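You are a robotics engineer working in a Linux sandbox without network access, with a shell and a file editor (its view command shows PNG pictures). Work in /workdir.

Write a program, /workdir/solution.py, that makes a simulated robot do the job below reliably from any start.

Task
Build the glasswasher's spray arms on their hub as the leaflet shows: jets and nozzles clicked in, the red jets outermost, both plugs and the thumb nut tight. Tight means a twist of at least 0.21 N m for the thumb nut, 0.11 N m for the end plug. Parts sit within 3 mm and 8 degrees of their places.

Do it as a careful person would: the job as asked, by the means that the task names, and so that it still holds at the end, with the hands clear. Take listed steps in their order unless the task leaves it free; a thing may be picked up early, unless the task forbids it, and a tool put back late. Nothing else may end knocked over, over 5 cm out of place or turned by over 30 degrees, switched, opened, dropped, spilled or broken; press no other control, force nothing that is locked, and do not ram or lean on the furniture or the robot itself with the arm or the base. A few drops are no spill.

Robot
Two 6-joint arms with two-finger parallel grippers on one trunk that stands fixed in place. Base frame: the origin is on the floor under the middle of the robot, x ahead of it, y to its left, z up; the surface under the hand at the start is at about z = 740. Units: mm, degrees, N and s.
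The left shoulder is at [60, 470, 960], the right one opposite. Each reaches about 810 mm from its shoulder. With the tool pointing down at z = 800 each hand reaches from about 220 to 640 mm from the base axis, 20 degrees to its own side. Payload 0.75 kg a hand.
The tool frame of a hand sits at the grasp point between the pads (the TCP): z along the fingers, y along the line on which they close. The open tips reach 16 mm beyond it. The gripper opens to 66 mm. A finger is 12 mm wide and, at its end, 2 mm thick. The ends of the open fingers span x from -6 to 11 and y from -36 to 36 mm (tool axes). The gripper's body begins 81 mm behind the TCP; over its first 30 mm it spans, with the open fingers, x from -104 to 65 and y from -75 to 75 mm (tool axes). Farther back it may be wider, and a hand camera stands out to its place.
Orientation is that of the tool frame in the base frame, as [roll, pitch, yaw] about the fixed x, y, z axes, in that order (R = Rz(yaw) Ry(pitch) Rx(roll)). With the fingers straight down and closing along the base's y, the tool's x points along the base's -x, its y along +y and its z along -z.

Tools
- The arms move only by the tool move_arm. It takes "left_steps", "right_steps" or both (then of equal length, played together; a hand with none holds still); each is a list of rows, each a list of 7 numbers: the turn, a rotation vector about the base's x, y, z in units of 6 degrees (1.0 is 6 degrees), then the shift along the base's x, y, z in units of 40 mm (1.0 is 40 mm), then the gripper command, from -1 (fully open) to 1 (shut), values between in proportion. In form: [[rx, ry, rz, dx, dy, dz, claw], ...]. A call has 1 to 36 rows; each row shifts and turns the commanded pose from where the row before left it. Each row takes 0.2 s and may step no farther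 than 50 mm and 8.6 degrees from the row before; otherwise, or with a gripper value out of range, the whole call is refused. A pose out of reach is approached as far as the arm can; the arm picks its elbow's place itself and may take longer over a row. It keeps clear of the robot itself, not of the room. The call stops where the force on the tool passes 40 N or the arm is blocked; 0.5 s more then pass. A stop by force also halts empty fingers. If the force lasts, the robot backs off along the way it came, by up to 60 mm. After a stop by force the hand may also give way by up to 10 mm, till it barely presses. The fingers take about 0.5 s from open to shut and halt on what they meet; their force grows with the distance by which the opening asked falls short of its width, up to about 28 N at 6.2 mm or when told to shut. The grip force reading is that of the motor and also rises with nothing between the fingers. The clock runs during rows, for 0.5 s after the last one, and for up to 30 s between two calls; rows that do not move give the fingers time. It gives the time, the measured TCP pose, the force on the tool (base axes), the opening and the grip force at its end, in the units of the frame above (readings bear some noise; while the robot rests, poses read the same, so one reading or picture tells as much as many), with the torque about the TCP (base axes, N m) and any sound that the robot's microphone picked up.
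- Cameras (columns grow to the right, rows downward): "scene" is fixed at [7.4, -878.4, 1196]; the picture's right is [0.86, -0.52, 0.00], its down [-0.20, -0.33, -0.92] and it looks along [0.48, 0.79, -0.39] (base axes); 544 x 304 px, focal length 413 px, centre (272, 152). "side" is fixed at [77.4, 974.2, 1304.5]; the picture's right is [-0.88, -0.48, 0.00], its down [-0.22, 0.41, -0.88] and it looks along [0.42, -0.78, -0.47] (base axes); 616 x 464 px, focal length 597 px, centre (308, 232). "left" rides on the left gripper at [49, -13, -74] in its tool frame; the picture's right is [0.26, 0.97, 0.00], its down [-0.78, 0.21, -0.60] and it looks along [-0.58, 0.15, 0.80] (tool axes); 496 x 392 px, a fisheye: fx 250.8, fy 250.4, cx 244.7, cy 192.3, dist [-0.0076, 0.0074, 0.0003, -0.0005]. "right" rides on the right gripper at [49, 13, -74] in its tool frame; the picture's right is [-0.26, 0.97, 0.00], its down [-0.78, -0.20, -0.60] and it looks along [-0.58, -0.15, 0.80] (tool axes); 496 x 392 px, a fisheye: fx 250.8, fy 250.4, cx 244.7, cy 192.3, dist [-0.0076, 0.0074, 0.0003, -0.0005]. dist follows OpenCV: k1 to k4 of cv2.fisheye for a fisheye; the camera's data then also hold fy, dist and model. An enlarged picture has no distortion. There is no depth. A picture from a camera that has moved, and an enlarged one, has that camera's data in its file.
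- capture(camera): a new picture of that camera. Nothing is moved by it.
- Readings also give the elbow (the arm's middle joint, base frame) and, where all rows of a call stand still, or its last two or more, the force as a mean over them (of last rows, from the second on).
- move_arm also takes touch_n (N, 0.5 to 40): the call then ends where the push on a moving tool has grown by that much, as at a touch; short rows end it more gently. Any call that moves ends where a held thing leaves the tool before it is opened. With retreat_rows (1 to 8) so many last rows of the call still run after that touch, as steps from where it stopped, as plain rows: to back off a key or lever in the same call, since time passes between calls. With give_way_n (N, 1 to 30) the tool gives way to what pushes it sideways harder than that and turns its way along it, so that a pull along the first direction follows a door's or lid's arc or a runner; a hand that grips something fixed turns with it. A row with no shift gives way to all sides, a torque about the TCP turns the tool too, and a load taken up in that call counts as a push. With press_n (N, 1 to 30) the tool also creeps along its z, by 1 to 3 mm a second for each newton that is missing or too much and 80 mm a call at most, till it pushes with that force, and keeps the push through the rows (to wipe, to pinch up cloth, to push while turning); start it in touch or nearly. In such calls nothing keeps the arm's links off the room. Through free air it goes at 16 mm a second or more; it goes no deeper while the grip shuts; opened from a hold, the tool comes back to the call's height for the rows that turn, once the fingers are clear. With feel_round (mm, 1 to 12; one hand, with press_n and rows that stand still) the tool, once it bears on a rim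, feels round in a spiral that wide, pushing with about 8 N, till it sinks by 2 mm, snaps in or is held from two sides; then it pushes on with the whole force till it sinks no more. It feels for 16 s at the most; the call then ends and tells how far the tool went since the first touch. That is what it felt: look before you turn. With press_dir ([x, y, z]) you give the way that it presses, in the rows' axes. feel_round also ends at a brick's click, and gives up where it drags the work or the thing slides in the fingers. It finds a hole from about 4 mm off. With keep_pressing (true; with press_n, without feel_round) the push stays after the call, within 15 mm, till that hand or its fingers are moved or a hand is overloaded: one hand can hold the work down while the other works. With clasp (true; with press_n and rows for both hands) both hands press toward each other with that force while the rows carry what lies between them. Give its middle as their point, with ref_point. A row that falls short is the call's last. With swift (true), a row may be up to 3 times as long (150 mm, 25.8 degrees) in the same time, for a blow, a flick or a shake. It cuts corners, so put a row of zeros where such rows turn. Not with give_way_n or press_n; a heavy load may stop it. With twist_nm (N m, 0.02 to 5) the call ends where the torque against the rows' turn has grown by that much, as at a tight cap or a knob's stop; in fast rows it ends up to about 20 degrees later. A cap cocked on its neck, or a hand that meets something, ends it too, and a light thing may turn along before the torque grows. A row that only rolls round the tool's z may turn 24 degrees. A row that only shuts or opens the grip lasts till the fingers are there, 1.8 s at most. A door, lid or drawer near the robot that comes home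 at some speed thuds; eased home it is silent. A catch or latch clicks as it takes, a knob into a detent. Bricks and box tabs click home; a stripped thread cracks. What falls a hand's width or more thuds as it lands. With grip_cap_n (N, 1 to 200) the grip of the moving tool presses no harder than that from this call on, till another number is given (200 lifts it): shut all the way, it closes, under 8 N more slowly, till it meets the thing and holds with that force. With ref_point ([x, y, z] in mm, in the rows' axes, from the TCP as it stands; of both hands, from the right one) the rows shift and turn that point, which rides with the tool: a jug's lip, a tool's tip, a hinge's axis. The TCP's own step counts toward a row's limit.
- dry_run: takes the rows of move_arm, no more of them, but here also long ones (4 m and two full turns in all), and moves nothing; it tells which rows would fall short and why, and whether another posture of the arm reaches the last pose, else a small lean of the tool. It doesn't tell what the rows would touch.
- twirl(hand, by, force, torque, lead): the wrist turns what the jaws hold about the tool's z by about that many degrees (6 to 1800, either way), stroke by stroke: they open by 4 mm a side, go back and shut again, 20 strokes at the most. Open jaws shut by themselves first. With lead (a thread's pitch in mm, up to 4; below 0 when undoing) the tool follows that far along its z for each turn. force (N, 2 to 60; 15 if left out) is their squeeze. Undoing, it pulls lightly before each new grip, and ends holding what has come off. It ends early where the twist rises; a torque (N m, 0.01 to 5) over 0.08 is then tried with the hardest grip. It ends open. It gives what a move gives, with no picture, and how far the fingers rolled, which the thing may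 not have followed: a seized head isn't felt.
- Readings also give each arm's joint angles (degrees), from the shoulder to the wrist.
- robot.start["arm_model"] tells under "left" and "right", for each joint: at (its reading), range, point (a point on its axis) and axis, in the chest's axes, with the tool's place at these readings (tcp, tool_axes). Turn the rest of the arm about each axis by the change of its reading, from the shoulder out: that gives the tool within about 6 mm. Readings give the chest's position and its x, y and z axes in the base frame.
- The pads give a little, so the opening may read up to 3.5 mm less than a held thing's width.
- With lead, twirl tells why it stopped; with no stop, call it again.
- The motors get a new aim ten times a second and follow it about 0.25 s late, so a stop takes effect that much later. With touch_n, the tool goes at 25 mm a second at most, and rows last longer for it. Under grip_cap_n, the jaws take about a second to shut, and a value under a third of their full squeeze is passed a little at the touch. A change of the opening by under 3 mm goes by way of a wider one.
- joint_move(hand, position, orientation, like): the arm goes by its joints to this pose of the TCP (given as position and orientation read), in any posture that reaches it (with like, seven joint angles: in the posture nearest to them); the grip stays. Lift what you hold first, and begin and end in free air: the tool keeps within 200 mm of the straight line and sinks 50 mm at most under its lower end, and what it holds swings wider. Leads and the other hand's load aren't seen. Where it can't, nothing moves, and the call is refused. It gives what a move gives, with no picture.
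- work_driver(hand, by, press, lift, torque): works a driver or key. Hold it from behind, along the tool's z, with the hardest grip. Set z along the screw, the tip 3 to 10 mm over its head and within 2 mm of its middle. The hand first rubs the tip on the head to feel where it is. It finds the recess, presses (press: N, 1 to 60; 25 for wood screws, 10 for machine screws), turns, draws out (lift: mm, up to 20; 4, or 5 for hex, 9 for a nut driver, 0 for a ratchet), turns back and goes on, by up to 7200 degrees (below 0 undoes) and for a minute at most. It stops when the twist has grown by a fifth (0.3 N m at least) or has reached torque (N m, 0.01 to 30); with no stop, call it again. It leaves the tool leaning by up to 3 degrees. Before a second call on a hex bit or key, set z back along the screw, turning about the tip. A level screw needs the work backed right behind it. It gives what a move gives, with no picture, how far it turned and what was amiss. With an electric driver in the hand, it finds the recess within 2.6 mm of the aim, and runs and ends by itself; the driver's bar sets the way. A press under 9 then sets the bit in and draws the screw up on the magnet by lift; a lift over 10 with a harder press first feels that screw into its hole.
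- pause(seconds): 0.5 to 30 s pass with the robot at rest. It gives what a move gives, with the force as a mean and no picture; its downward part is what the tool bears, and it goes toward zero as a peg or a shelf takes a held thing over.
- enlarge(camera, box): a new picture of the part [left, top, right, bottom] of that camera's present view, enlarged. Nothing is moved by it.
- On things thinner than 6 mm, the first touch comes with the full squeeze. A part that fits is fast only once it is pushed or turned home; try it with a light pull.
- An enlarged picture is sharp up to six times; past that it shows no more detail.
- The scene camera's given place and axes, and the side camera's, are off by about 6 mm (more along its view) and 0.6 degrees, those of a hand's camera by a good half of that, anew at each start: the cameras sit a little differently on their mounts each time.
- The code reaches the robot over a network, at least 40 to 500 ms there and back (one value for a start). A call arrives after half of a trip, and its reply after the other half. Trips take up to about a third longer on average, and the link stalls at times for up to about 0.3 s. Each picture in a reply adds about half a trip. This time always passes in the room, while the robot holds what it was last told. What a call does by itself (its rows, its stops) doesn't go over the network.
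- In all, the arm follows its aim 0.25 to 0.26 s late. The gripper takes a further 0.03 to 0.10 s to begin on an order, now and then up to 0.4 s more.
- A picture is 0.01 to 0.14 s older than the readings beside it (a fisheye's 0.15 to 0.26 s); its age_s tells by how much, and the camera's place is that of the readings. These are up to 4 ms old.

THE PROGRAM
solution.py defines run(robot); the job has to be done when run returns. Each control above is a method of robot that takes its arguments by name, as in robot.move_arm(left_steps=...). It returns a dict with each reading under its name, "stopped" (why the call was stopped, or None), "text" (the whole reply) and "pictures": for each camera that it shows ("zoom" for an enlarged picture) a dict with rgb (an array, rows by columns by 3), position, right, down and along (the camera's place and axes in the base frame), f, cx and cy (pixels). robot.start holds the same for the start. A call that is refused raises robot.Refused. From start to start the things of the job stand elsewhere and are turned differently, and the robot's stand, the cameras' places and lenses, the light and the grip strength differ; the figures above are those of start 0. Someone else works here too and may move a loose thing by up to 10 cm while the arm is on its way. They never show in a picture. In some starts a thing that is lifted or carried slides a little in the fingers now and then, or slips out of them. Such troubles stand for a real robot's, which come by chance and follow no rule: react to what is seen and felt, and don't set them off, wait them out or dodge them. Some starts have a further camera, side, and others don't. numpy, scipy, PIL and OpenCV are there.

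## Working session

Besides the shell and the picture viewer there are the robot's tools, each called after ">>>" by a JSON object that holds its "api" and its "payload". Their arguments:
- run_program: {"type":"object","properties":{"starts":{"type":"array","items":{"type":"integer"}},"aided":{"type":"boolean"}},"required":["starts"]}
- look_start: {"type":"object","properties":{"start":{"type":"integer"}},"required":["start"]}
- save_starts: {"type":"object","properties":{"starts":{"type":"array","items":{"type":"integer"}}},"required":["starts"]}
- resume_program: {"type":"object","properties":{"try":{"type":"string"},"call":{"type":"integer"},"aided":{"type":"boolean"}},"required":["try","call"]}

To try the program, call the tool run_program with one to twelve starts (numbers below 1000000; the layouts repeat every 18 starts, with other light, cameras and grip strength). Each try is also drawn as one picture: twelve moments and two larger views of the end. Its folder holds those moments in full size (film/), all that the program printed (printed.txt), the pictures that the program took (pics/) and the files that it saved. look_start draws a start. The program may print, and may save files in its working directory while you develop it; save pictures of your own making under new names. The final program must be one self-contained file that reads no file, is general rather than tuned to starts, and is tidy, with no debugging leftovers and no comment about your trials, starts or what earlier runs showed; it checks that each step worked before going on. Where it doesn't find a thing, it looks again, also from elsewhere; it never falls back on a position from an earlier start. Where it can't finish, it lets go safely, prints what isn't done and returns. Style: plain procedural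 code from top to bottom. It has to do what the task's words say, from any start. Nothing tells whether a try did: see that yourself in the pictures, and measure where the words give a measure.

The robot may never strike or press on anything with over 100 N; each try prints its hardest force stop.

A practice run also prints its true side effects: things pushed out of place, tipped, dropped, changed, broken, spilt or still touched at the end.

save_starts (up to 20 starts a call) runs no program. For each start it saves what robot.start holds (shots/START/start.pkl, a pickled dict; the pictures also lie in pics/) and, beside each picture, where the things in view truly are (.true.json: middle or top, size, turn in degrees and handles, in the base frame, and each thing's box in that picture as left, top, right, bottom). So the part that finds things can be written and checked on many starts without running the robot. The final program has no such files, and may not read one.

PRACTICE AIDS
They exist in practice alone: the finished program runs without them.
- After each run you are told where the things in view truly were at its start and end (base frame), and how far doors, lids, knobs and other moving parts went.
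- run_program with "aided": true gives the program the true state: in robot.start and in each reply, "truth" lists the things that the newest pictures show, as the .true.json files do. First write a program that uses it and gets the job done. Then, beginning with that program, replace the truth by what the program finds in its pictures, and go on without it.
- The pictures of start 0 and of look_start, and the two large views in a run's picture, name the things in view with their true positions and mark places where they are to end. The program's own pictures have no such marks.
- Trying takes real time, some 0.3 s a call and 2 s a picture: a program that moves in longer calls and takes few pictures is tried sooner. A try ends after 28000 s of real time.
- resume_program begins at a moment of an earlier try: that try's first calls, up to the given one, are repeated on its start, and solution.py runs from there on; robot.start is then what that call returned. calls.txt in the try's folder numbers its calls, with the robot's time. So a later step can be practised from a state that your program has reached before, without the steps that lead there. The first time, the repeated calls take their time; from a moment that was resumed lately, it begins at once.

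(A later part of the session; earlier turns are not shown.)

>>> {"api": "run_program", "payload": {"starts": [0,1,2], "aided": true}}

```text
start 0: the program ran to its end; ended at 64 s after 76 calls; force stops 0; side effects: none; picture: runs/009_start0/film.png
truly, at the start (base frame, mm): spray arm hub middle [501.0, 114.0, 816.0], turned 77.0 degrees; scrap screen middle [551.0, -278.0, 757.0], turned -90.0 degrees; bearing ring middle [695.0, 560.0, 746.0], turned -22.0 degrees; wash arm middle [509.0, 306.0, 759.0], turned -1.0 degrees; spacer sleeve middle [344.0, 477.0, 761.0], turned -119.0 degrees; rinse arm middle [511.0, 381.0, 756.0], turned -91.0 degrees; thrust washer middle [339.0, 149.0, 744.0], turned 96.0 degrees; thumb nut middle [268.0, -390.0, 750.0], turned 133.0 degrees; wash jet middle [581.0, -59.0, 751.0], turned 150.0 degrees; wash jet middle [322.0, -77.0, 751.0], turned -138.0 degrees; wash jet middle [276.0, 37.0, 751.0], turned 13.0 degrees; wash jet middle [321.0, 4.0, 751.0], turned 120.0 degrees; drive jet middle [481.0, -471.0, 751.0], turned -5.0 degrees; drive jet middle [599.0, -106.0, 751.0], turned -171.0 degrees; end plug middle [414.0, -117.0, 756.0], turned 150.0 degrees; end plug middle [522.0, -437.0, 756.0], turned 15.0 degrees
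truly, at the end (base frame, mm): spray arm hub middle [501.0, 114.0, 816.0], turned 77.0 degrees; scrap screen middle [551.0, -278.0, 757.0], turned -90.0 degrees; bearing ring middle [695.0, 560.0, 746.0], turned -22.0 degrees; wash arm middle [509.0, 306.0, 759.0], turned -1.0 degrees; spacer sleeve middle [344.0, 477.0, 761.0], turned -119.0 degrees; rinse arm middle [511.0, 381.0, 756.0], turned -91.0 degrees; thrust washer middle [339.0, 149.0, 744.0], turned 96.0 degrees; thumb nut middle [268.0, -390.0, 750.0], turned 133.0 degrees; wash jet middle [581.0, -59.0, 751.0], turned 150.0 degrees; wash jet middle [322.0, -77.0, 751.0], turned -138.0 degrees; wash jet middle [276.0, 37.0, 751.0], turned 13.0 degrees; wash jet middle [321.0, 4.0, 751.0], turned 120.0 degrees; drive jet middle [481.0, -471.0, 751.0], turned -5.0 degrees; drive jet middle [599.0, -106.0, 751.0], turned -171.0 degrees; end plug middle [414.0, -117.0, 756.0], turned 150.0 degrees; end plug middle [522.0, -437.0, 756.0], turned 15.0 degrees

start 1: the program ran to its end; ended at 64 s after 76 calls; force stops 0; side effects: none; picture: runs/009_start1/film.png
truly, at the start (base frame, mm): spray arm hub middle [545.0, 0.0, 816.0], turned -90.0 degrees; scrap screen middle [605.0, -370.0, 757.0], turned -90.0 degrees; bearing ring middle [623.0, 161.0, 746.0], turned 68.0 degrees; wash arm middle [540.0, 265.0, 759.0], turned 0.0 degrees; spacer sleeve middle [539.0, 140.0, 753.0], turned -57.0 degrees; rinse arm middle [540.0, 340.0, 756.0], turned -90.0 degrees; thrust washer middle [339.0, 200.0, 744.0], turned 75.0 degrees; thumb nut middle [582.0, -507.0, 750.0], turned 11.0 degrees; wash jet middle [367.0, -259.0, 755.0], turned 58.0 degrees; wash jet middle [432.0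, -148.0, 751.0], turned 72.0 degrees; wash jet middle [337.0, -393.0, 751.0], turned 15.0 degrees; wash jet middle [367.0, -309.0, 755.0], turned 89.0 degrees; drive jet middle [575.0, -191.0, 751.0], turned -94.0 degrees; drive jet middle [379.0, -45.0, 751.0], turned 122.0 degrees; end plug middle [525.0, -183.0, 756.0], turned 77.0 degrees; end plug middle [546.0, -271.0, 760.0], turned -11.0 degrees
truly, at the end (base frame, mm): spray arm hub middle [545.0, 0.0, 816.0], turned -90.0 degrees; scrap screen middle [605.0, -370.0, 757.0], turned -90.0 degrees; bearing ring middle [623.0, 161.0, 746.0], turned 68.0 degrees; wash arm middle [540.0, 265.0, 759.0], turned 0.0 degrees; spacer sleeve middle [539.0, 140.0, 753.0], turned -57.0 degrees; rinse arm middle [540.0, 340.0, 756.0], turned -90.0 degrees; thrust washer middle [339.0, 200.0, 744.0], turned 75.0 degrees; thumb nut middle [582.0, -507.0, 750.0], turned 11.0 degrees; wash jet middle [367.0, -259.0, 755.0], turned 58.0 degrees; wash jet middle [432.0, -148.0, 751.0], turned 72.0 degrees; wash jet middle [337.0, -393.0, 751.0], turned 15.0 degrees; wash jet middle [367.0, -309.0, 755.0], turned 89.0 degrees; drive jet middle [575.0, -191.0, 751.0], turned -94.0 degrees; drive jet middle [379.0, -45.0, 751.0], turned 122.0 degrees; end plug middle [525.0, -183.0, 756.0], turned 77.0 degrees; end plug middle [546.0, -271.0, 760.0], turned -11.0 degrees

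start 2: the program ran to its end; ended at 80 s after 76 calls; force stops 0; side effects: none; picture: runs/009_start2/film.png
truly, at the start (base frame, mm): spray arm hub middle [557.0, -203.0, 816.0], turned 8.0 degrees; scrap screen middle [555.0, -520.0, 757.0], turned -90.0 degrees; bearing ring middle [465.0, 20.0, 746.0], turned -133.0 degrees; wash arm middle [490.0, 115.0, 759.0], turned 0.0 degrees; spacer sleeve middle [574.0, 253.0, 761.0], turned 111.0 degrees; rinse arm middle [490.0, 190.0, 756.0], turned -90.0 degrees; thrust washer middle [392.0, 352.0, 744.0], turned 5.0 degrees; thumb nut middle [358.0, -336.0, 750.0], turned 18.0 degrees; wash jet middle [663.0, -351.0, 751.0], turned -156.0 degrees; wash jet middle [316.0, -114.0, 751.0], turned -143.0 degrees; wash jet middle [287.0, -400.0, 751.0], turned 2.0 degrees; wash jet middle [362.0, -667.0, 751.0], turned -152.0 degrees; drive jet middle [643.0, -402.0, 751.0], turned -15.0 degrees; drive jet middle [549.0, -334.0, 751.0], turned 127.0 degrees; end plug middle [316.0, -648.0, 756.0], turned 168.0 degrees; end plug middle [495.0, -404.0, 760.0], turned -77.0 degrees
truly, at the end (base frame, mm): spray arm hub middle [557.0, -203.0, 816.0], turned 8.0 degrees; scrap screen middle [555.0, -520.0, 757.0], turned -90.0 degrees; bearing ring middle [465.0, 20.0, 746.0], turned -133.0 degrees; wash arm middle [490.0, 115.0, 759.0], turned 0.0 degrees; spacer sleeve middle [574.0, 253.0, 761.0], turned 111.0 degrees; rinse arm middle [490.0, 190.0, 756.0], turned -90.0 degrees; thrust washer middle [392.0, 352.0, 744.0], turned 5.0 degrees; thumb nut middle [358.0, -336.0, 750.0], turned 18.0 degrees; wash jet middle [663.0, -351.0, 751.0], turned -156.0 degrees; wash jet middle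 [316.0, -114.0, 751.0], turned -143.0 degrees; wash jet middle [287.0, -400.0, 751.0], turned 2.0 degrees; wash jet middle [362.0, -667.0, 751.0], turned -152.0 degrees; drive jet middle [643.0, -402.0, 751.0], turned -15.0 degrees; drive jet middle [549.0, -334.0, 751.0], turned 127.0 degrees; end plug middle [316.0, -648.0, 756.0], turned 168.0 degrees; end plug middle [495.0, -404.0, 760.0], turned -77.0 degrees
```

```bash
cd /workdir; ls -la --time-style=full-iso runs/*/M.pkl; ps aux --sort=-%cpu | head -8
```

```text
-rw-r--r-- 1 agent agent 58391 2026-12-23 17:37:26.891493307 +0000 runs/009_start0/M.pkl
-rw-r--r-- 1 agent agent 58391 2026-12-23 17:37:24.314293273 +0000 runs/009_start1/M.pkl
-rw-r--r-- 1 agent agent 58391 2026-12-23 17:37:36.242796549 +0000 runs/009_start2/M.pkl
USER       PID %CPU %MEM    VSZ   RSS TTY      STAT START   TIME COMMAND
root      1668  0.3  0.0      0     0 ?        I    17:36   0:00 [kdamond.0]
root         1  0.3  0.3  67112 14740 ?        S<Ll 16:48   0:08 /process_api --firecracker-init --addr 0.0.0.0:2024 --max-ws-buffer-size 32768 --block-local-connections --log-vsock-port 5002 --control-vsock-port 5001 --listen-vsock-port 2024 --tcp-readiness-only --auth-required
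root      1003  0.0  0.0      0     0 ?        I    17:18   0:00 [kworker/1:0-virtio_vsock]
root       343  0.0  0.0      0     0 ?        I    16:48   0:00 [kworker/0:2-virtio_vsock]
root        15  0.0  0.0      0     0 ?        I    16:48   0:00 [rcu_preempt]
root        41  0.0  0.0      0     0 ?        S    16:48   0:00 [kcompactd0]
```

```bash
cd /workdir
cat > dev/kin.py <<'E'
import numpy as np
from scipy.spatial.transform import Rotation as Ro
np.set_printoptions(precision=2,suppress=True,linewidth=200)
L1,L2,L3=305.94,300.,200.
S={'left':np.array([60,470,960.]),'right':np.array([60,-470,960.])}
def Rz(a): c,s=np.cos(a),np.sin(a); return np.array([[c,-s,0],[s,c,0],[0,0,1]])
def Ry(a): c,s=np.cos(a),np.sin(a); return np.array([[c,0,s],[0,1,0],[-s,0,c]])
def fk(h,q):
    a=np.radians(q); A=Rz(a[0]); b=a[1]+a[2]
    R=A@Ry(b)@Rz(a[3])@Ry(a[4])@Rz(a[5])
    return S[h]+A@[L1*np.sin(a[1])+L2*np.sin(b),0,L1*np.cos(a[1])+L2*np.cos(b)]+L3*R[:,2],R
def ik(h,p,R):
    W=p-L3*R[:,2]-S[h]; a1=np.arctan2(W[1],W[0]); r=np.hypot(W[0],W[1]); d=np.hypot(r,W[2])
    a3=np.arccos(np.clip((d*d-L1*L1-L2*L2)/(2*L1*L2),-1,1))
    a2=np.arctan2(r,W[2])-np.arctan2(L2*np.sin(a3),L1+L2*np.cos(a3))
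    M=(Rz(a1)@Ry(a2+a3)).T@R
    return np.degrees([a1,a2,a3,np.arctan2(M[1,2],M[0,2]),np.arccos(M[2,2]),np.arctan2(M[2,1],-M[2,0])])
def pose(r,h): return np.array(r[h+'_position']),Ro.from_euler('xyz',r[h+'_orientation'],degrees=True).as_matrix()
def qread(r,h):
    j=np.array(r[h+'_joint angles']); s=-1 if h=='left' else 1
    return j[[0,1,3,4,5,6]]
E
cat > dev/fr.py <<'E'
from kin import *
import pickle
for run in ['009_start0','009_start1','009_start2']:
  M=pickle.load(open(f'../runs/{run}/M.pkl','rb'))
  for h in ('left','right'):
    m=[e for e in M if e['h']==h]
    qc=np.array([ik(h,*e['cmd']) for e in m]); qm=np.array([ik(h,*pose(e['read'],h)) for e in m]); qr=np.array([qread(e['read'],h) for e in m])
    sg=np.sign(np.median(qr*qm,0))
    if run[-1]=='0': print(h,sg,'offs',np.mean(qr*sg-qm,0),np.std(qr*sg-qm,0))
    qm=qr*sg-[0,11.31,11.31,0,0,0]
    e=(qm-qc)[1:]; d=np.diff(qc,axis=0)
    out=[]
    for j in range(6):
        k=abs(d[:,j])>1.5
        A=np.c_[np.ones(k.sum()),-np.sign(d[k,j])]; x=np.linalg.lstsq(A,e[k,j],rcond=None)[0]
        out.append(f'j{j} b{x[0]:+.2f} d{x[1]:.2f} s{np.std(e[k,j]-A@x):.2f}')
    print(run,h,' | '.join(out))
    if run[-1]=='0' and h=='left':
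        for i in range(len(e)): print(m[i+1]['tag'][0],np.round(qc[i+1][1:5]),np.round(d[i],1),e[i])
E
cd dev; python3 fr.py
```

```text
left [-1.  1.  1. -1.  1. -1.] offs [ -0.   -11.2   11.21  -0.01   0.02   0.05] [0.04 0.04 0.05 0.06 0.06 0.06]
009_start0 left j0 b+0.47 d0.15 s0.30 | j1 b-22.16 d0.46 s0.65 | j2 b-0.14 d0.42 s0.88 | j3 b-0.90 d0.03 s0.59 | j4 b+0.67 d0.19 s1.21 | j5 b+0.77 d0.37 s0.59
s [18. 96. -1. 65.] [ 0.7 -0.   1.1 -0.3 -1.8 -0. ] [  0.15 -22.06  -1.92  -0.81   2.84   0.92]
s [21. 94. -4. 64.] [ 1.8  3.  -1.1 -2.9 -1.2  4.7] [  0.31 -22.02  -1.1   -0.6    3.13   0.47]
s [20. 94. -3. 67.] [-0.5 -1.7 -0.9  0.5  3.  -1.7] [  0.85 -20.92  -1.03  -0.9    2.62   0.98]
b [ 24.  77. -10.  57.] [-27.    4.2 -16.6  -6.4 -10.5 -53.6] [  0.81 -22.42  -0.25  -1.54   1.74   1.64]
b [25. 71. -1. 88.] [ 15.7   1.6  -5.9   9.   31.2 -32.1] [  0.6  -22.97   0.51  -1.07   0.35   1.24]
s [26. 69. -1. 90.] [-0.9  0.7 -1.9  0.1  2.6 -0.4] [  0.98 -22.82   0.38  -0.88   0.25   0.94]
s [23. 73. -2. 88.] [ 2.  -2.7  3.8 -1.  -2.7  1. ] [  0.38 -21.65  -0.66  -0.75   0.54   0.59]
s [22. 75. -3. 87.] [-0.6 -0.8  2.1 -1.2 -0.9  1.2] [  0.98 -21.7   -0.66  -0.99   0.65   0.55]
b [54. 36. -1. 92.] [-13.2  31.3 -39.7   1.2   5.6 -37.5] [  0.33 -23.08   1.28  -0.53  -0.63   0.82]
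b [ 19.  87. -19.  61.] [  9.8 -34.5  51.6 -17.1 -31.4 101.4] [  0.5  -21.04  -1.46  -0.93   2.25   0.58]
s [ 21.  86. -19.  62.] [-0.3  1.6 -1.5 -0.7  0.7  0.3] [  0.81 -21.98  -0.85  -0.6    2.5    0.36]
s [ 17.  88. -18.  62.] [-1.1 -3.4  1.9  1.4 -0.1 -3.1] [  0.94 -20.87  -1.82  -1.1    2.47   1.23]
s [ 21.  86. -20.  63.] [ 1.   3.3 -1.3 -1.9  1.5  3.8] [  0.27 -22.15  -0.55  -0.94   2.28   0.63]
b [ 13. 104. -25.  66.] [24.8 -8.1 17.8 -5.5  2.9 43.3] [  0.07 -21.27  -1.83   0.25   2.9   -0.69]
b [23. 73.  0. 84.] [ -43.7   10.3  -30.8   25.4   18.  -161.5] [  0.07 -22.95   0.71   0.15  -0.49   0.24]
s [25. 70. -1. 86.] [-0.5  2.  -3.1 -1.6  2.2 -1.8] [  0.23 -23.17   0.87  -0.07  -0.41   0.32]
s [20. 75. -2. 85.] [ 2.3 -5.   4.5 -0.1 -0.9  4.7] [ -0.34 -21.86  -0.5    0.12  -0.07  -0.62]
s [21. 76.  1. 81.] [-2.7  1.4  1.5  2.5 -4.2 -3.3] [  0.37 -23.29   0.08  -0.33  -0.53   0.6 ]
b [16. 98. 12. 60.] [-16.7  -5.1  21.4  10.6 -20.4  -3.2] [  0.46 -22.46   0.33  -0.07  -0.4    0.57]
b [33. 76.  1. 69.] [ 48.   16.6 -21.7 -10.6   8.1  44.7] [  0.28 -22.83   0.96  -1.02  -0.6    0.74]
s [32. 79. -2. 68.] [ 2.7 -1.2  2.7 -2.6 -0.6  4.1] [  0.31 -21.84   0.15  -0.99  -0.23   0.36]
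s [32. 77.  2. 68.] [-3.7  0.4 -1.5  3.4 -0.1 -4.1] [  0.75 -22.22   0.97  -1.34  -0.2    1.46]
s [33. 76. -0. 68.] [ 2.4  1.4 -0.9 -2.   0.2  5.4] [  0.29 -23.03   0.95  -0.96  -0.14   0.34]
b [30. 87. 38. 54.] [-40.7  -3.2  10.5  37.8 -14.6 -70.5] [  0.35 -23.69   1.62  -0.19  -1.02   0.94]
b [  5. 103.   1.  62.] [  5.1 -25.1  16.3 -36.8   8.6  79.2] [  0.51 -22.12  -0.71  -1.34   0.43   1.32]
s [  5. 103.   3.  63.] [-1.5  0.1  0.2  2.3  1.1 -2.7] [  1.25 -22.2   -0.72  -1.72   0.46   2.16]
s [  6. 102.  -3.  62.] [ 2.   1.  -1.4 -6.  -0.7  4.5] [  0.4  -23.12   0.45  -1.2    0.58   1.12]
s [  5. 101.   3.  65.] [-2.1 -0.6 -0.8  5.6  2.2 -4.6] [  1.21 -22.39   0.31  -1.62   0.36   1.86]
b [  9. 101.  17.  50.] [ 10.2   4.   -0.1  14.2 -14.2 -34.7] [  0.19 -23.25   0.67  -1.69  -0.19   2.25]
b [30. 69. -0. 94.] [  2.   20.6 -32.  -16.9  43.5  42. ] [  0.6  -22.8    0.14  -1.16   0.49   0.27]
s [28. 70. -1. 94.] [ 0.8 -1.6  1.  -0.8  0.1  0.9] [  0.3  -21.41  -0.82  -1.08   0.68   0.28]
s [26. 73. -1. 92.] [-1.3 -2.2  2.5 -0.5 -2.3 -2. ] [  0.94 -21.41  -1.15  -1.24   0.9    0.78]
s [33. 65. -1. 97.] [ 0.6  6.7 -7.4  0.3  4.8  0.5] [  0.4  -22.88   0.28  -1.34   0.45   0.42]
b [44. 52.  2. 87.] [ 13.2  10.9 -12.7   3.5  -9.5  37.2] [  0.39 -21.61  -1.64  -1.38   2.49   0.34]
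right [1. 1. 1. 1. 1. 1.] offs [  0.   -11.18  11.2    0.     0.03  -0.05] [0.04 0.03 0.04 0.05 0.04 0.04]
009_start0 right j0 b-0.36 d0.28 s0.22 | j1 b-22.15 d0.40 s0.71 | j2 b-0.33 d0.51 s0.48 | j3 b+1.27 d0.10 s0.53 | j4 b+0.76 d0.06 s0.67 | j5 b-0.71 d0.41 s0.51
009_start1 left j0 b+0.38 d0.07 s0.35 | j1 b-22.38 d0.59 s0.65 | j2 b+0.13 d0.61 s0.82 | j3 b-1.00 d-0.05 s0.66 | j4 b+0.77 d0.26 s1.14 | j5 b+0.78 d0.33 s0.62
009_start1 right j0 b-0.25 d0.24 s0.27 | j1 b-22.40 d0.50 s0.54 | j2 b-0.02 d0.55 s0.35 | j3 b+0.91 d0.14 s0.55 | j4 b+0.50 d0.09 s0.51 | j5 b-0.55 d0.22 s0.44
009_start2 left j0 b+0.33 d0.10 s0.33 | j1 b-22.26 d0.54 s0.71 | j2 b-0.66 d0.44 s0.94 | j3 b-1.00 d-0.04 s0.68 | j4 b+1.26 d0.15 s1.38 | j5 b+0.70 d0.37 s0.64
009_start2 right j0 b-0.08 d0.26 s0.19 | j1 b-22.40 d0.45 s0.58 | j2 b+0.14 d0.48 s0.34 | j3 b+0.59 d0.12 s0.61 | j4 b+0.17 d0.14 s0.38 | j5 b-0.23 d0.26 s0.41
```

```bash
cd /workdir/dev; cat >> kin.py <<'E'
def qread(r,h):
    j=np.array(r[h+'_joint angles'])[[0,1,3,4,5,6]]
    return j*([-1,1,1,-1,1,-1] if h=='left' else 1)+[0,11.2,-11.2,0,0,0]
def rv(v): return Ro.from_rotvec(np.asarray(v,float),degrees=True).as_matrix()
def torv(R): return Ro.from_matrix(R).as_rotvec(degrees=True)
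E
cat > fr.py <<'E'
from kin import *
import pickle
from scipy.optimize import least_squares
for run in ['009_start0','009_start1','009_start2']:
  M=pickle.load(open(f'../runs/{run}/M.pkl','rb')); s0=pickle.load(open(f'../runs/{run}/log.pkl','rb'))['start']
  for h in ('left','right'):
    m=[e for e in M if e['h']==h]
    qm=np.array([qread(e['read'],h) for e in m])
    Rs=pose(s0,h)[1]
    def f(x,ret=False):
        qc=np.array([ik(h,e['cmd'][0]+x[:3],e['cmd'][1]@Rs.T@rv(x[3:6])@np.diag([-1,1,-1.])) for e in m])
        y=np.zeros(6); P=[]
        for q in qc:
            y=np.clip(y,q-abs(x[6:12]),q+abs(x[6:12])); P.append(y)
        a=np.radians(qc); b=a[:,1]+a[:,2]
        sag=np.c_[0*b,x[12]*np.sin(a[:,1])+x[13]*np.sin(b),x[14]*np.sin(b),0*b,x[15]*np.sin(b+a[:,4]),0*b]
        r=(qm-np.array(P)-sag)[1:]
        return (r,qc) if ret else r.ravel()
    r=least_squares(f,np.r_[np.zeros(6),np.ones(6)*.3,np.zeros(4)],loss='soft_l1',f_scale=.2)
    e,qc=f(r.x,True)
    print(run,h,'off',r.x[:6],'band',r.x[6:12],'sag',r.x[12:],'res',e.std(0))
    if run[-1]=='0' and h=='left':
        d=np.diff(qc,axis=0)
        for i in range(len(e)): print(m[i+1]['tag'][0],np.round(qc[i+1][1:5]),np.round(d[i],1),(qm-qc)[i+1])
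E
python3 fr.py
```

```text
009_start0 left off [ 1.22 -0.21  7.53 -0.2   0.08 -0.27] band [ 0.24  0.58  0.47  0.17 -0.1   0.33] sag [ 0.74  0.48  0.72 -0.02] res [0.14 0.27 0.27 0.19 0.2  0.21]
s [19. 94. -2. 68.] [ 0.7 -0.1  1.1 -0.3 -1.8 -0. ] [-0.33  0.14  0.16  0.2   0.08  0.02]
s [22. 93. -5. 67.] [ 1.8  3.  -1.1 -2.8 -1.1  4.5] [-0.11  0.18  0.97  0.28  0.28 -0.27]
s [20. 92. -4. 70.] [-0.5 -1.6 -0.9  0.5  3.  -1.7] [ 0.41  1.23  1.08  0.   -0.18  0.24]
b [ 24.  76. -12.  58.] [-26.7   3.8 -15.8  -7.3 -12.  -52.8] [0.09 0.14 1.07 0.34 0.4  0.09]
b [25. 70. -2. 88.] [ 15.6   1.1  -5.5   9.7  30.3 -33. ] [ 0.04 -0.    1.42  0.09 -0.13  0.61]
s [25. 68. -2. 91.] [-0.9  0.7 -1.9  0.1  2.6 -0.5] [ 0.42  0.12  1.34  0.26 -0.24  0.36]
s [23. 72. -3. 88.] [ 2.  -2.7  3.9 -1.  -2.7  1. ] [-0.19  1.3   0.28  0.41  0.03 -0.04]
s [22. 74. -4. 87.] [-0.6 -0.9  2.1 -1.2 -0.9  1.2] [ 0.39  1.26  0.26  0.19  0.12 -0.09]
b [53. 36. -2. 92.] [-13.5  30.7 -38.4   1.9   4.3 -37.9] [ 0.12  0.5   0.88 -0.03  0.14  0.57]
b [ 19.  85. -20.  63.] [ 10.3 -33.2  49.4 -17.9 -28.3 102.1] [-0.16  1.19  0.36  0.34 -0.07 -0.28]
s [ 21.  84. -21.  64.] [-0.3  1.7 -1.5 -0.7  0.7  0.3] [ 0.17  0.23  0.97  0.64  0.18 -0.44]
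s [ 18.  86. -19.  64.] [-1.1 -3.4  1.9  1.3 -0.1 -3. ] [ 0.25  1.35 -0.01  0.23  0.21  0.31]
s [ 21.  85. -21.  65.] [ 0.9  3.3 -1.3 -1.7  1.6  3.6] [-0.37  0.07  1.26  0.26 -0.04 -0.12]
b [ 13. 102. -25.  69.] [24.4 -7.9 17.5 -4.4  3.4 42.3] [-0.18  0.8   0.22  0.33  0.04 -0.42]
b [22. 73.  0. 84.] [ -43.8    8.9  -29.1   25.4   14.8 -161.1] [-0.05  0.45  1.01  0.27 -0.14  0.03]
s [24. 70. -1. 86.] [-0.5  2.  -3.1 -1.5  2.2 -1.8] [ 0.14  0.23  1.17 -0.   -0.05  0.17]
s [19. 74. -2. 85.] [ 2.3 -5.   4.4 -0.2 -0.9  4.8] [-0.5   1.49 -0.09  0.32  0.21 -0.83]
s [20. 76.  1. 81.] [-2.7  1.4  1.7  2.5 -4.3 -3.3] [ 0.25  0.12  0.35 -0.22 -0.17  0.37]
b [15. 98. 11. 60.] [-16.6  -5.4  21.7  10.6 -20.5  -2.8] [0.24 1.27 0.32 0.12 0.01 0.  ]
b [32. 76. -0. 69.] [ 48.2  16.9 -22.  -11.5   8.5  45.1] [-0.16  0.53  1.21  0.13 -0.59 -0.2 ]
s [31. 78. -3. 68.] [ 2.7 -1.2  2.7 -2.7 -0.5  4.1] [-0.16  1.5   0.44  0.21 -0.33 -0.59]
s [31. 77.  1. 68.] [-3.8  0.4 -1.5  3.4 -0.2 -4.1] [ 0.3   1.15  1.24 -0.18 -0.2   0.49]
s [33. 76. -1. 68.] [ 2.4  1.5 -0.9 -2.1  0.4  5.4] [-0.19  0.28  1.26  0.28 -0.26 -0.64]
b [29. 87. 38. 53.] [-41.   -3.6  11.2  39.3 -15.6 -71.1] [ 0.2  -0.02  1.26 -0.45 -0.12  0.57]
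b [  4. 102.  -1.  63.] [  5.9 -24.6  15.1 -38.6  10.1  80.5] [-0.4   1.03  0.12  0.26 -0.23 -0.38]
s [  4. 103.   2.  64.] [-1.5  0.   0.2  2.3  1.  -2.7] [ 0.35  1.    0.09 -0.17 -0.14  0.46]
s [  5. 101.  -4.  63.] [ 2.   1.1 -1.4 -6.  -0.6  4.4] [-0.48  0.01  1.24  0.36 -0.11 -0.46]
s [  5. 100.   1.  65.] [-2.1 -0.7 -0.8  5.7  2.1 -4.6] [ 0.33  0.77  1.15 -0.1  -0.22  0.23]
b [  8. 101.  16.  50.] [  9.9   3.7   0.4  14.5 -15.1 -34.7] [-0.35  0.21  1.01 -0.46  0.15  0.65]
b [30. 68. -1. 95.] [  2.1  21.2 -32.6 -16.9  44.6  41. ] [-0.02  0.13  1.15  0.   -0.23 -0.3 ]
s [28. 69. -2. 95.] [ 0.8 -1.6  0.9 -0.8  0.1  0.9] [-0.33  1.48  0.24  0.1  -0.07 -0.27]
s [26. 72. -3. 92.] [-1.3 -2.2  2.6 -0.5 -2.4 -1.9] [ 0.3   1.52 -0.15 -0.07  0.21  0.17]
s [33. 64. -2. 97.] [ 0.6  6.7 -7.4  0.3  4.8  0.3] [-0.2   0.04  1.29 -0.19 -0.24 -0.05]
b [44. 50.  1. 89.] [ 13.2  11.7 -13.9   3.3  -8.2  37.4] [-0.16  0.54  0.54 -0.    0.51 -0.38]
009_start0 right off [-0.69  0.78  8.37  0.12 -0.08  0.32] band [ 0.21  0.61  0.56  0.09 -0.14  0.43] sag [0.99 0.94 0.27 0.42] res [0.11 0.26 0.26 0.21 0.16 0.23]
009_start1 left off [ 0.65 -0.62  8.24 -0.15  0.01 -0.33] band [ 0.21  0.65  0.57 -0.12 -0.11  0.32] sag [0.66 0.41 0.77 0.52] res [0.19 0.3  0.35 0.19 0.21 0.22]
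009_start1 right off [-1.29  0.47  7.63  0.03  0.07  0.26] band [ 0.21  0.62  0.59  0.19 -0.14  0.24] sag [0.45 1.07 0.2  0.29] res [0.15 0.24 0.21 0.19 0.17 0.23]
009_start2 left off [ 1.07 -1.6  11.97 -0.28 -0.04 -0.41] band [ 0.22  0.59 -0.45  0.13 -0.06  0.31] sag [ 0.38  0.7   0.67 -0.14] res [0.16 0.3  0.3  0.18 0.23 0.2 ]
009_start2 right off [-0.73  0.76  7.19  0.02  0.03  0.24] band [0.24 0.52 0.47 0.09 0.13 0.31] sag [0.32 1.02 0.32 0.34] res [0.14 0.29 0.21 0.21 0.25 0.2 ]
```

```bash
cd /workdir/dev; cat > ba.py <<'E'
from kin import *
import pickle,cv2,sys
from scipy.optimize import least_squares
from scipy.sparse import lil_matrix
K=np.array([-0.0076,0.0074,0.0003,-0.0005])
def projc(Y):
    r=np.hypot(Y[:,0],Y[:,1])+1e-9; th=np.arctan2(r,Y[:,2]); k=K
    td=th*(1+k[0]*th**2+k[1]*th**4+k[2]*th**6+k[3]*th**8)
    return np.c_[244.7+250.8*td*Y[:,0]/r,192.3+250.4*td*Y[:,1]/r]
def rays(U):
    x=(U[:,0]-244.7)/250.8;y=(U[:,1]-192.3)/250.4; td=np.hypot(x,y)+1e-9; th=td.copy()
    for _ in range(4): th=td/(1+K[0]*th**2+K[1]*th**4+K[2]*th**6+K[3]*th**8)
    return np.c_[np.sin(th)*x/td,np.sin(th)*y/td,np.cos(th)]
run=sys.argv[1]
L=pickle.load(open(f'../runs/{run}/log.pkl','rb'))['log']
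sift=cv2.SIFT_create(contrastThreshold=0.02)
C=[];F=[];TX=[]
for h in ('left','right'):
    st=np.array([cv2.cvtColor(e['pic']['rgb'],cv2.COLOR_RGB2GRAY) for e in L if e['name']==h])
    mask=cv2.erode((np.percentile(st,80,axis=0)>70).astype(np.uint8),np.ones((9,9)))
    for e in L:
        if e['name']==h: e['mask']=mask
for e in L:
    p=e['pic']; Rc=np.c_[p['right'],p['down'],p['along']]
    T=[t for t in e['truth'] if 'box' in t and max(t['size'][:2])<45 and min(t['box'])>0 and t['box'][2]<495 and t['box'][3]<391]
    X=np.array([t['centre'] for t in T]).reshape(-1,3); U=np.array([[(t['box'][0]+t['box'][2])/2-.5,(t['box'][1]+t['box'][3])/2-.5] for t in T]).reshape(-1,2)
    TX.append((X,U))
    f=lambda x:np.r_[(projc((X-p['position']-x[3:])@rv(x[:3])@Rc)-U).ravel(),x[3:]/10,x[:3]/5]
    x=least_squares(f,np.zeros(6),loss='soft_l1').x
    C.append((rv(x[:3])@Rc,p['position']+x[3:],len(T)))
    g=cv2.resize(cv2.cvtColor(p['rgb'],cv2.COLOR_RGB2GRAY),None,fx=1,fy=1)
    kp,d=sift.detectAndCompute(g,e['mask']); d=np.sqrt(d/d.sum(1,keepdims=True))
    F.append((np.array([k.pt for k in kp])-0.25,d))
n=len(L); par={}
def find(a):
    while par.setdefault(a,a)!=a: a=par[a]
    return a
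bf=cv2.BFMatcher()
for i in range(n):
    for j in range(i):
        m=[a for a,b in bf.knnMatch(F[i][1],F[j][1],k=2) if a.distance<0.72*b.distance]
        if len(m)<12: continue
        a=np.array([x.queryIdx for x in m]);b=np.array([x.trainIdx for x in m])
        ra,rb=rays(F[i][0][a]),rays(F[j][0][b])
        ok=(ra[:,2]>.3)&(rb[:,2]>.3)
        if ok.sum()<12: continue
        a,b,ra,rb=a[ok],b[ok],ra[ok],rb[ok]
        E,inl=cv2.findEssentialMat(ra[:,:2]/ra[:,2:],rb[:,:2]/rb[:,2:],np.eye(3),cv2.RANSAC,0.999,0.003)
        if inl is None or inl.sum()<12: continue
        for k in np.flatnonzero(inl.ravel()): par[find((i,a[k]))]=find((j,b[k]))
tr={}
for a in list(par): tr.setdefault(find(a),[]).append(a)
P=[];obs=[]
for t in tr.values():
    if len(t)<3 or len({a for a,b in t})<len(t): continue
    D=np.array([C[i][0]@rays(F[i][0][k][None])[0] for i,k in t]); O=np.array([C[i][1] for i,k in t])
    if np.ptp(D,axis=0).max()<0.08: continue
    A=np.eye(3)-D[:,:,None]*D[:,None]; X=np.linalg.solve(A.sum(0),np.einsum('nij,nj->i',A,O))
    v=X-O; c=(v*D).sum(1)/np.linalg.norm(v,axis=1)
    if c.min()<np.cos(np.radians(3)) or np.linalg.norm(v,axis=1).max()>2000: continue
    for i,k in t: obs.append((i,len(P),*F[i][0][k]))
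    P.append(X)
P=np.array(P);obs=np.array(obs); ci=obs[:,0].astype(int);pi=obs[:,1].astype(int);U=obs[:,2:]
Rc=np.array([c[0] for c in C]);Oc=np.array([c[1] for c in C])
tX=np.vstack([t[0] for t in TX]);tU=np.vstack([t[1] for t in TX]);tc=np.concatenate([[i]*len(t[0]) for i,t in enumerate(TX)]).astype(int)
def lin(X,ci,U):
    v=X-Oc[ci]; Y=np.einsum('ni,nij->nj',v,Rc[ci]); u=projc(Y)
    J=np.stack([(projc(Y+1e-3*np.eye(3)[k])-u)/1e-3 for k in range(3)],2)@Rc[ci].transpose(0,2,1)
    Jw=np.cross(J,v[:,None,:])
    return u-U,np.concatenate([Jw,-J],2),J
for it in range(25):
    r,Jc,Jp=lin(P[pi],ci,U); s=max(0.3,4*0.7**it); w=1/(1+(r**2).sum(1)/s**2)
    Hc=np.zeros((n,6,6));gc=np.zeros((n,6));Hp=np.zeros((len(P),3,3))+1e-7*np.eye(3);gp=np.zeros((len(P),3));W=np.zeros((n,6,len(P),3))
    np.add.at(Hc,ci,np.einsum('n,nki,nkj->nij',w,Jc,Jc));np.add.at(gc,ci,np.einsum('n,nki,nk->ni',w,Jc,r))
    np.add.at(Hp,pi,np.einsum('n,nki,nkj->nij',w,Jp,Jp));np.add.at(gp,pi,np.einsum('n,nki,nk->ni',w,Jp,r))
    W[ci,:,pi,:]=np.einsum('n,nki,nkj->nij',w,Jc,Jp)
    r2,J2,_=lin(tX,tc,tU); w2=0.1/(1+(r2**2).sum(1))
    np.add.at(Hc,tc,np.einsum('n,nki,nkj->nij',w2,J2,J2));np.add.at(gc,tc,np.einsum('n,nki,nk->ni',w2,J2,r2))
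    Hi=np.linalg.inv(Hp); W=W.reshape(n*6,len(P),3); WH=np.einsum('apk,pkl->apl',W,Hi)
    from scipy.linalg import block_diag
    Sm=block_diag(*Hc)-WH.reshape(n*6,-1)@W.reshape(n*6,-1).T+np.diag(np.tile([1,1,1,1e-4,1e-4,1e-4],n))
    dc=-np.linalg.solve(Sm,gc.ravel()-WH.reshape(n*6,-1)@gp.ravel()); dp=-np.einsum('pij,pj->pi',Hi,gp+np.einsum('apk,a->pk',W,dc))
    dc=dc.reshape(n,6); P=P+dp; Oc=Oc+dc[:,3:]; Rc=Ro.from_rotvec(dc[:,:3]).as_matrix()@Rc
sd=np.sqrt(np.diag(np.linalg.inv(Sm))).reshape(n,6)*0.25
print(run,len(P),'pts',len(obs),'obs; med res',np.median(np.linalg.norm(r,axis=1)),'truth',np.median(np.linalg.norm(r2,axis=1)),'per cam',np.bincount(ci,w>.3,n))
pickle.dump(dict(R=Rc,O=Oc,P=P,sd=sd,cnt=np.bincount(ci,w>.3,n),L=[dict(name=e['name'],read=e['read'],pic={k:v for k,v in e['pic'].items() if k!='rgb'}) for e in L]),open(f'ba_{run}.pkl','wb'))
E
for r in 0 1 2; do time python3 ba.py 009_start$r; done 2>&1 | grep -v "^$\|user\|sys"
cat > ba2.py <<'E'
from kin import *
import pickle,sys
from scipy.optimize import least_squares
for run in sys.argv[1:]:
  B=pickle.load(open(f'ba_{run}.pkl','rb'))
  for h in ('left','right'):
    I=[i for i,e in enumerate(B['L']) if e['name']==h and B['cnt'][i]>25]
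    q=[];Cr=[]
    for i in I:
        e=B['L'][i];p=e['pic']; t,R=pose(e['read'],h); Rc=np.c_[p['right'],p['down'],p['along']]
        Cr.append((R.T@Rc,R.T@(p['position']-t)))
    Rm=Ro.from_matrix([c[0] for c in Cr]).mean().as_matrix(); tm=np.median([c[1] for c in Cr],0)
    if run[-1]=='0': print(h,'mount',np.round(tm,2),np.round(Rm,4).tolist(),np.std([c[1] for c in Cr],0))
    for i in I:
        p=B['L'][i]['pic']; Rc=np.c_[p['right'],p['down'],p['along']]; R=Rc@Rm.T; q.append(ik(h,p['position']-R@tm,R))
    q=np.array(q)
    def f(x,mode):
        out=[]
        for k,i in enumerate(I):
            a=np.radians(q[k]);b=a[1]+a[2]
            dq=x[:6].copy()
            z=fk(h,q[k])[1][:,2]
            if mode>=1: dq[1]+=x[18]*np.sin(a[1])+x[19]*np.sin(b); dq[2]+=x[20]*np.sin(b); dq[4]+=x[21]*np.sin(b+a[4]); dq[3]+=x[22]*np.sin(a[3])*np.sin(a[4])
            t,R=fk(h,q[k]+dq)
            if mode>=2: Rb=rv(x[12:15]); t=S[h]+Rb@(t-S[h])+x[15:18]; R=Rb@R
            out.append(np.r_[torv(B['R'][i]@(R@rv(x[6:9])@Rm).T)*5,B['O'][i]-t-R@(tm+x[9:12])])
        return np.r_[np.ravel(out),x/np.r_[[5]*6,[.5]*3,[4]*3,[1]*3,[5]*3,[3]*5]*.5]
    for mode in (0,1,2):
        r=least_squares(f,np.zeros(23),args=(mode,),loss='soft_l1')
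        e=r.fun[:-23].reshape(-1,6)/[5,5,5,1,1,1]
        print(run,h,len(I),mode,'dq',r.x[:6],'mnt',r.x[6:12],'sag',r.x[18:] if mode else '','base',r.x[12:18] if mode>1 else '','res',e.std(0))
    if run[-1]=='0' and h=='left':
        for k in range(len(I)): print(np.round(q[k]),e[k],B['cnt'][I[k]],B['sd'][I[k]][3:])
E
python3 ba2.py 009_start0 009_start1 009_start2
```

```text
numpy/_core/fromnumeric.py:3860: RuntimeWarning: Mean of empty slice.
  return _methods._mean(a, axis=axis, dtype=dtype,
numpy/_core/_methods.py:144: RuntimeWarning: invalid value encountered in scalar divide
  ret = ret.dtype.type(ret / rcount)
009_start0 729 pts 3965 obs; med res 0.16385709433836448 truth nan per cam [ 74.  86.  67.  84.  62.  82.  69.  69. 220.  16.  75.  33.  54.  24. 184.  34. 190.  32. 201.  40. 168.  30.  35.  38.  26. 109. 107.  87.  12.  21.  31.  53. 190.  89.  57.  28. 126.  91. 168.
  29.]
real	0m31.115s
numpy/_core/fromnumeric.py:3860: RuntimeWarning: Mean of empty slice.
  return _methods._mean(a, axis=axis, dtype=dtype,
numpy/_core/_methods.py:144: RuntimeWarning: invalid value encountered in scalar divide
  ret = ret.dtype.type(ret / rcount)
009_start1 640 pts 3330 obs; med res 0.16098514289825888 truth nan per cam [ 64.  35.  75.  38.  77.  41.  74.  33. 176.  12.  50.  32.  28.  15. 179.  33. 170.  36. 173.  44. 164.  34.  66.  45.  30.  83.  74.  48.  22.  30.  13.  17. 199.  57.  52.  27. 115.  43. 124.
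  23.]
real	0m35.969s
numpy/_core/fromnumeric.py:3860: RuntimeWarning: Mean of empty slice.
  return _methods._mean(a, axis=axis, dtype=dtype,
numpy/_core/_methods.py:144: RuntimeWarning: invalid value encountered in scalar divide
  ret = ret.dtype.type(ret / rcount)
009_start2 1015 pts 6315 obs; med res 0.16589386017985963 truth nan per cam [100. 181.  90. 182. 105. 173.  97. 165. 178.  77.  28. 120.  32. 197. 195. 141. 216. 143. 206. 176. 217. 149. 121. 263.  36. 152.  12.  98.  26. 172.  43. 114. 139. 232.  47. 167.  68.  89. 101.
 110.]
real	0m17.154s
left mount [ 48.83 -12.62 -73.68] [[0.2568, -0.776, -0.5761], [0.9665, 0.2062, 0.1531], [-0.0, -0.5961, 0.8029]] [0.23 0.19 0.23]
009_start0 left 19 0 dq [ 0.44  0.13 -0.   -2.25 -0.    2.84] mnt [-0.17 -0.31  0.02  1.59  0.25 -1.26] sag  base  res [0.16 0.2  0.15 1.08 1.26 1.79]
009_start0 left 19 1 dq [ 0.46  3.83 -4.76 -2.25 -0.23  2.89] mnt [-0.18 -0.41  0.02  0.77  0.05 -2.86] sag [-0.73 -3.53  5.26 -0.44 -0.25] base  res [0.16 0.25 0.17 0.92 1.01 1.36]
009_start0 left 19 2 dq [ 0.71  1.08 -2.39 -1.72  0.46  2.94] mnt [-0.25  0.05  0.01  1.83  0.56 -7.02] sag [-0.08 -1.19  2.96 -0.27  0.16] base [ -0.87  -0.64   0.03   3.12  -5.89 -10.44] res [0.08 0.14 0.14 0.78 0.61 0.45]
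[ 0. 19. 94. -2. 70. 75.] [-0.01 -0.04  0.05  0.18 -0.37 -0.38] 74.0 [6.37 6.47 6.44]
[ 1. 19. 94. -2. 68. 75.] [ 0.03 -0.04 -0.04  0.92 -0.13 -0.21] 67.0 [6.4  6.5  6.45]
[ 3. 22. 94. -4. 67. 79.] [ 0.16 -0.01  0.09 -0.75  0.08  0.77] 62.0 [6.51 6.57 6.52]
[ 2. 21. 93. -4. 70. 78.] [-0.07  0.01 -0.09  0.22 -0.09 -0.31] 69.0 [6.48 6.56 6.51]
[-25.  24.  77. -11.  58.  25.] [-0.03 -0.03 -0.11 -0.65 -0.01 -0.56] 220.0 [4.92 4.9  4.91]
[-9. 25. 72. -2. 88. -7.] [-0.18 -0.36  0.07  0.07 -0.74  0.3 ] 75.0 [5.83 5.6  5.56]
[-22.  53.  37.  -2.  92. -43.] [ 0.14  0.36 -0.2  -1.55  0.81  0.17] 54.0 [4.75 4.76 5.6 ]
[-12.  21.  86. -20.  63.  58.] [-0.05  0.13  0.17 -0.37 -0.08 -0.32] 184.0 [5.46 5.52 5.5 ]
[-12.  21.  85. -20.  64.  58.] [-0.   -0.03 -0.07 -0.04  0.09 -0.3 ] 190.0 [5.45 5.51 5.49]
[-13.  19.  86. -19.  64.  56.] [-0.04 -0.07 -0.07 -0.03  0.26 -0.62] 201.0 [5.44 5.48 5.45]
[-13.  21.  86. -21.  65.  59.] [ 0.02 -0.03 -0.07 -0.25  0.17 -0.17] 168.0 [5.42 5.48 5.45]
[ 12.  14. 102. -25.  69. 101.] [-0.    0.06 -0.03  0.61 -0.13 -0.  ] 35.0 [6.63 6.67 6.74]
[-32.  22.  74.   0.  84. -60.] [-0.09 -0.03  0.04  1.44 -0.44  0.5 ] 26.0 [4.91 4.66 4.72]
[-49.  16.  98.  12.  60. -63.] [ 0.09  0.02  0.22  0.64 -0.81 -0.47] 107.0 [4.58 4.68 6.07]
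[-40.  29.  88.  37.  53. -83.] [-0.03  0.08 -0.44 -0.93  2.1   1.05] 31.0 [4.83 4.56 4.56]
[-35.   5. 102.  -1.  63.  -3.] [ 0.14 -0.12  0.05  1.17  0.5   0.06] 190.0 [5.06 5.08 6.19]
[-27.   9. 102.  15.  50. -40.] [-0.03 -0.02  0.08  0.21 -0.3   0.55] 57.0 [5.   5.07 5.3 ]
[-24.  30.  69.  -1.  94.   0.] [ 0.01 -0.07  0.03  0.18  0.02 -0.03] 126.0 [5.17 5.02 5.03]
[-11.  45.  51.   1.  89.  37.] [ 0.03  0.21  0.07 -1.35  0.06  0.26] 168.0 [5.7  5.75 6.3 ]
right mount [ 48.18  12.29 -74.18] [[-0.2555, -0.7763, -0.5762], [0.9668, -0.2054, -0.152], [-0.0003, -0.5959, 0.803]] [0.29 0.29 0.16]
009_start0 right 17 0 dq [-0.47  0.13 -0.6   1.59  0.95 -2.06] mnt [ 0.02 -0.17 -0.02 -0.39  0.    3.48] sag  base  res [0.13 0.14 0.08 0.8  0.55 0.7 ]
009_start0 right 17 1 dq [-0.42  1.39 -1.81  1.59  0.91 -2.  ] mnt [-0.   -0.17 -0.02 -0.25 -0.34  3.23] sag [-0.14 -1.23  1.27 -0.25 -0.59] base  res [0.13 0.14 0.09 0.72 0.57 0.63]
009_start0 right 17 2 dq [-0.66  1.1  -2.16  2.26  0.78 -2.47] mnt [-0.1  -0.03 -0.02 -0.36 -0.77  2.65] sag [-0.26 -0.54  2.01 -0.28  0.13] base [-0.59 -0.82 -0.03  1.34  0.08 -0.74] res [0.05 0.1  0.06 0.71 0.39 0.28]
009_start1 left 18 0 dq [-1.24 -0.39  0.44  4.18 -0.87 -2.08] mnt [-0.14  0.16 -0.01 -0.28 -0.36  1.63] sag  base  res [0.17 0.18 0.14 0.78 0.88 1.92]
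009_start1 left 18 1 dq [-1.27 -4.14  0.48  4.22 -0.82 -2.13] mnt [-0.08  0.13 -0.02 -0.25 -0.2   1.62] sag [-0.11  3.93 -0.06 -0.26 -0.07] base  res [0.19 0.22 0.14 0.79 0.87 1.48]
009_start1 left 18 2 dq [-0.82 -0.59 -0.27  3.48 -0.54 -1.56] mnt [ 0.14 -0.12 -0.01 -1.25  0.11 -0.9 ] sag [-0.05 -0.15  0.05 -0.49  0.25] base [ 1.16  0.56 -0.03 -3.02  0.59 -2.45] res [0.09 0.14 0.1  0.66 0.75 0.89]
009_start1 right 16 0 dq [ 0.11  1.79 -1.16  0.05  0.62  0.13] mnt [ 0.03 -0.39  0.02  6.46 -0.09 -6.99] sag  base  res [0.23 0.15 0.13 0.79 0.86 1.12]
009_start1 right 16 1 dq [ 0.13  1.72 -0.57 -0.03  0.3   0.17] mnt [-0.05 -0.39  0.02  6.73 -0.11 -8.57] sag [-1.01  0.53 -0.44 -0.39  0.85] base  res [0.15 0.14 0.19 0.85 0.86 0.57]
009_start1 right 16 2 dq [ 0.45 -1.41  1.71 -0.24  1.75  0.59] mnt [ 0.14 -0.43  0.02  7.61  0.57 -8.92] sag [-0.27  2.02 -3.22 -0.45  0.26] base [ 0.26  0.52  0.02  4.34 -0.84 -9.37] res [0.06 0.09 0.05 0.77 0.64 0.44]
009_start2 left 19 0 dq [-0.31 -0.31  0.63  0.13 -1.88  4.06] mnt [ 0.2   0.23  0.06  2.73 -2.48 -1.78] sag  base  res [0.09 0.08 0.12 0.9  0.7  0.69]
009_start2 left 19 1 dq [-0.32 -0.18  0.15  0.17 -1.95  4.06] mnt [ 0.22  0.26  0.06  2.8  -2.49 -2.04] sag [ 0.09 -0.17  0.55 -0.3   0.35] base  res [0.09 0.11 0.07 0.87 0.69 0.61]
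009_start2 left 19 2 dq [-0.33  1.08 -1.17  0.19 -2.33  4.08] mnt [ 0.12  0.08  0.06  2.9  -2.42  0.78] sag [-0.11 -1.4   1.96 -0.08  0.11] base [ 0.07  0.5  -0.01 -1.53  0.55  6.31] res [0.04 0.06 0.04 0.7  0.68 0.53]
009_start2 right 20 0 dq [-0.34  0.52 -0.24  1.69  0.46 -1.98] mnt [ 0.28  0.02 -0.01 -1.2  -1.4  -1.62] sag  base  res [0.07 0.13 0.06 0.67 0.75 0.51]
009_start2 right 20 1 dq [-0.29  1.03 -2.57  1.73  0.36 -1.95] mnt [ 0.31  0.01 -0.   -1.22 -1.76 -2.03] sag [-0.21 -0.46  2.52 -0.53 -0.48] base  res [0.08 0.07 0.07 0.57 0.74 0.41]
009_start2 right 20 2 dq [-0.68 -0.22 -1.86  1.48  0.82 -2.28] mnt [ 0.32 -0.1   0.01 -1.27 -2.78 -3.12] sag [-0.1  -0.07  1.67 -0.34 -0.07] base [ 0.09  0.64 -0.03 -0.2   4.7  -3.22] res [0.04 0.06 0.04 0.39 0.45 0.35]
```

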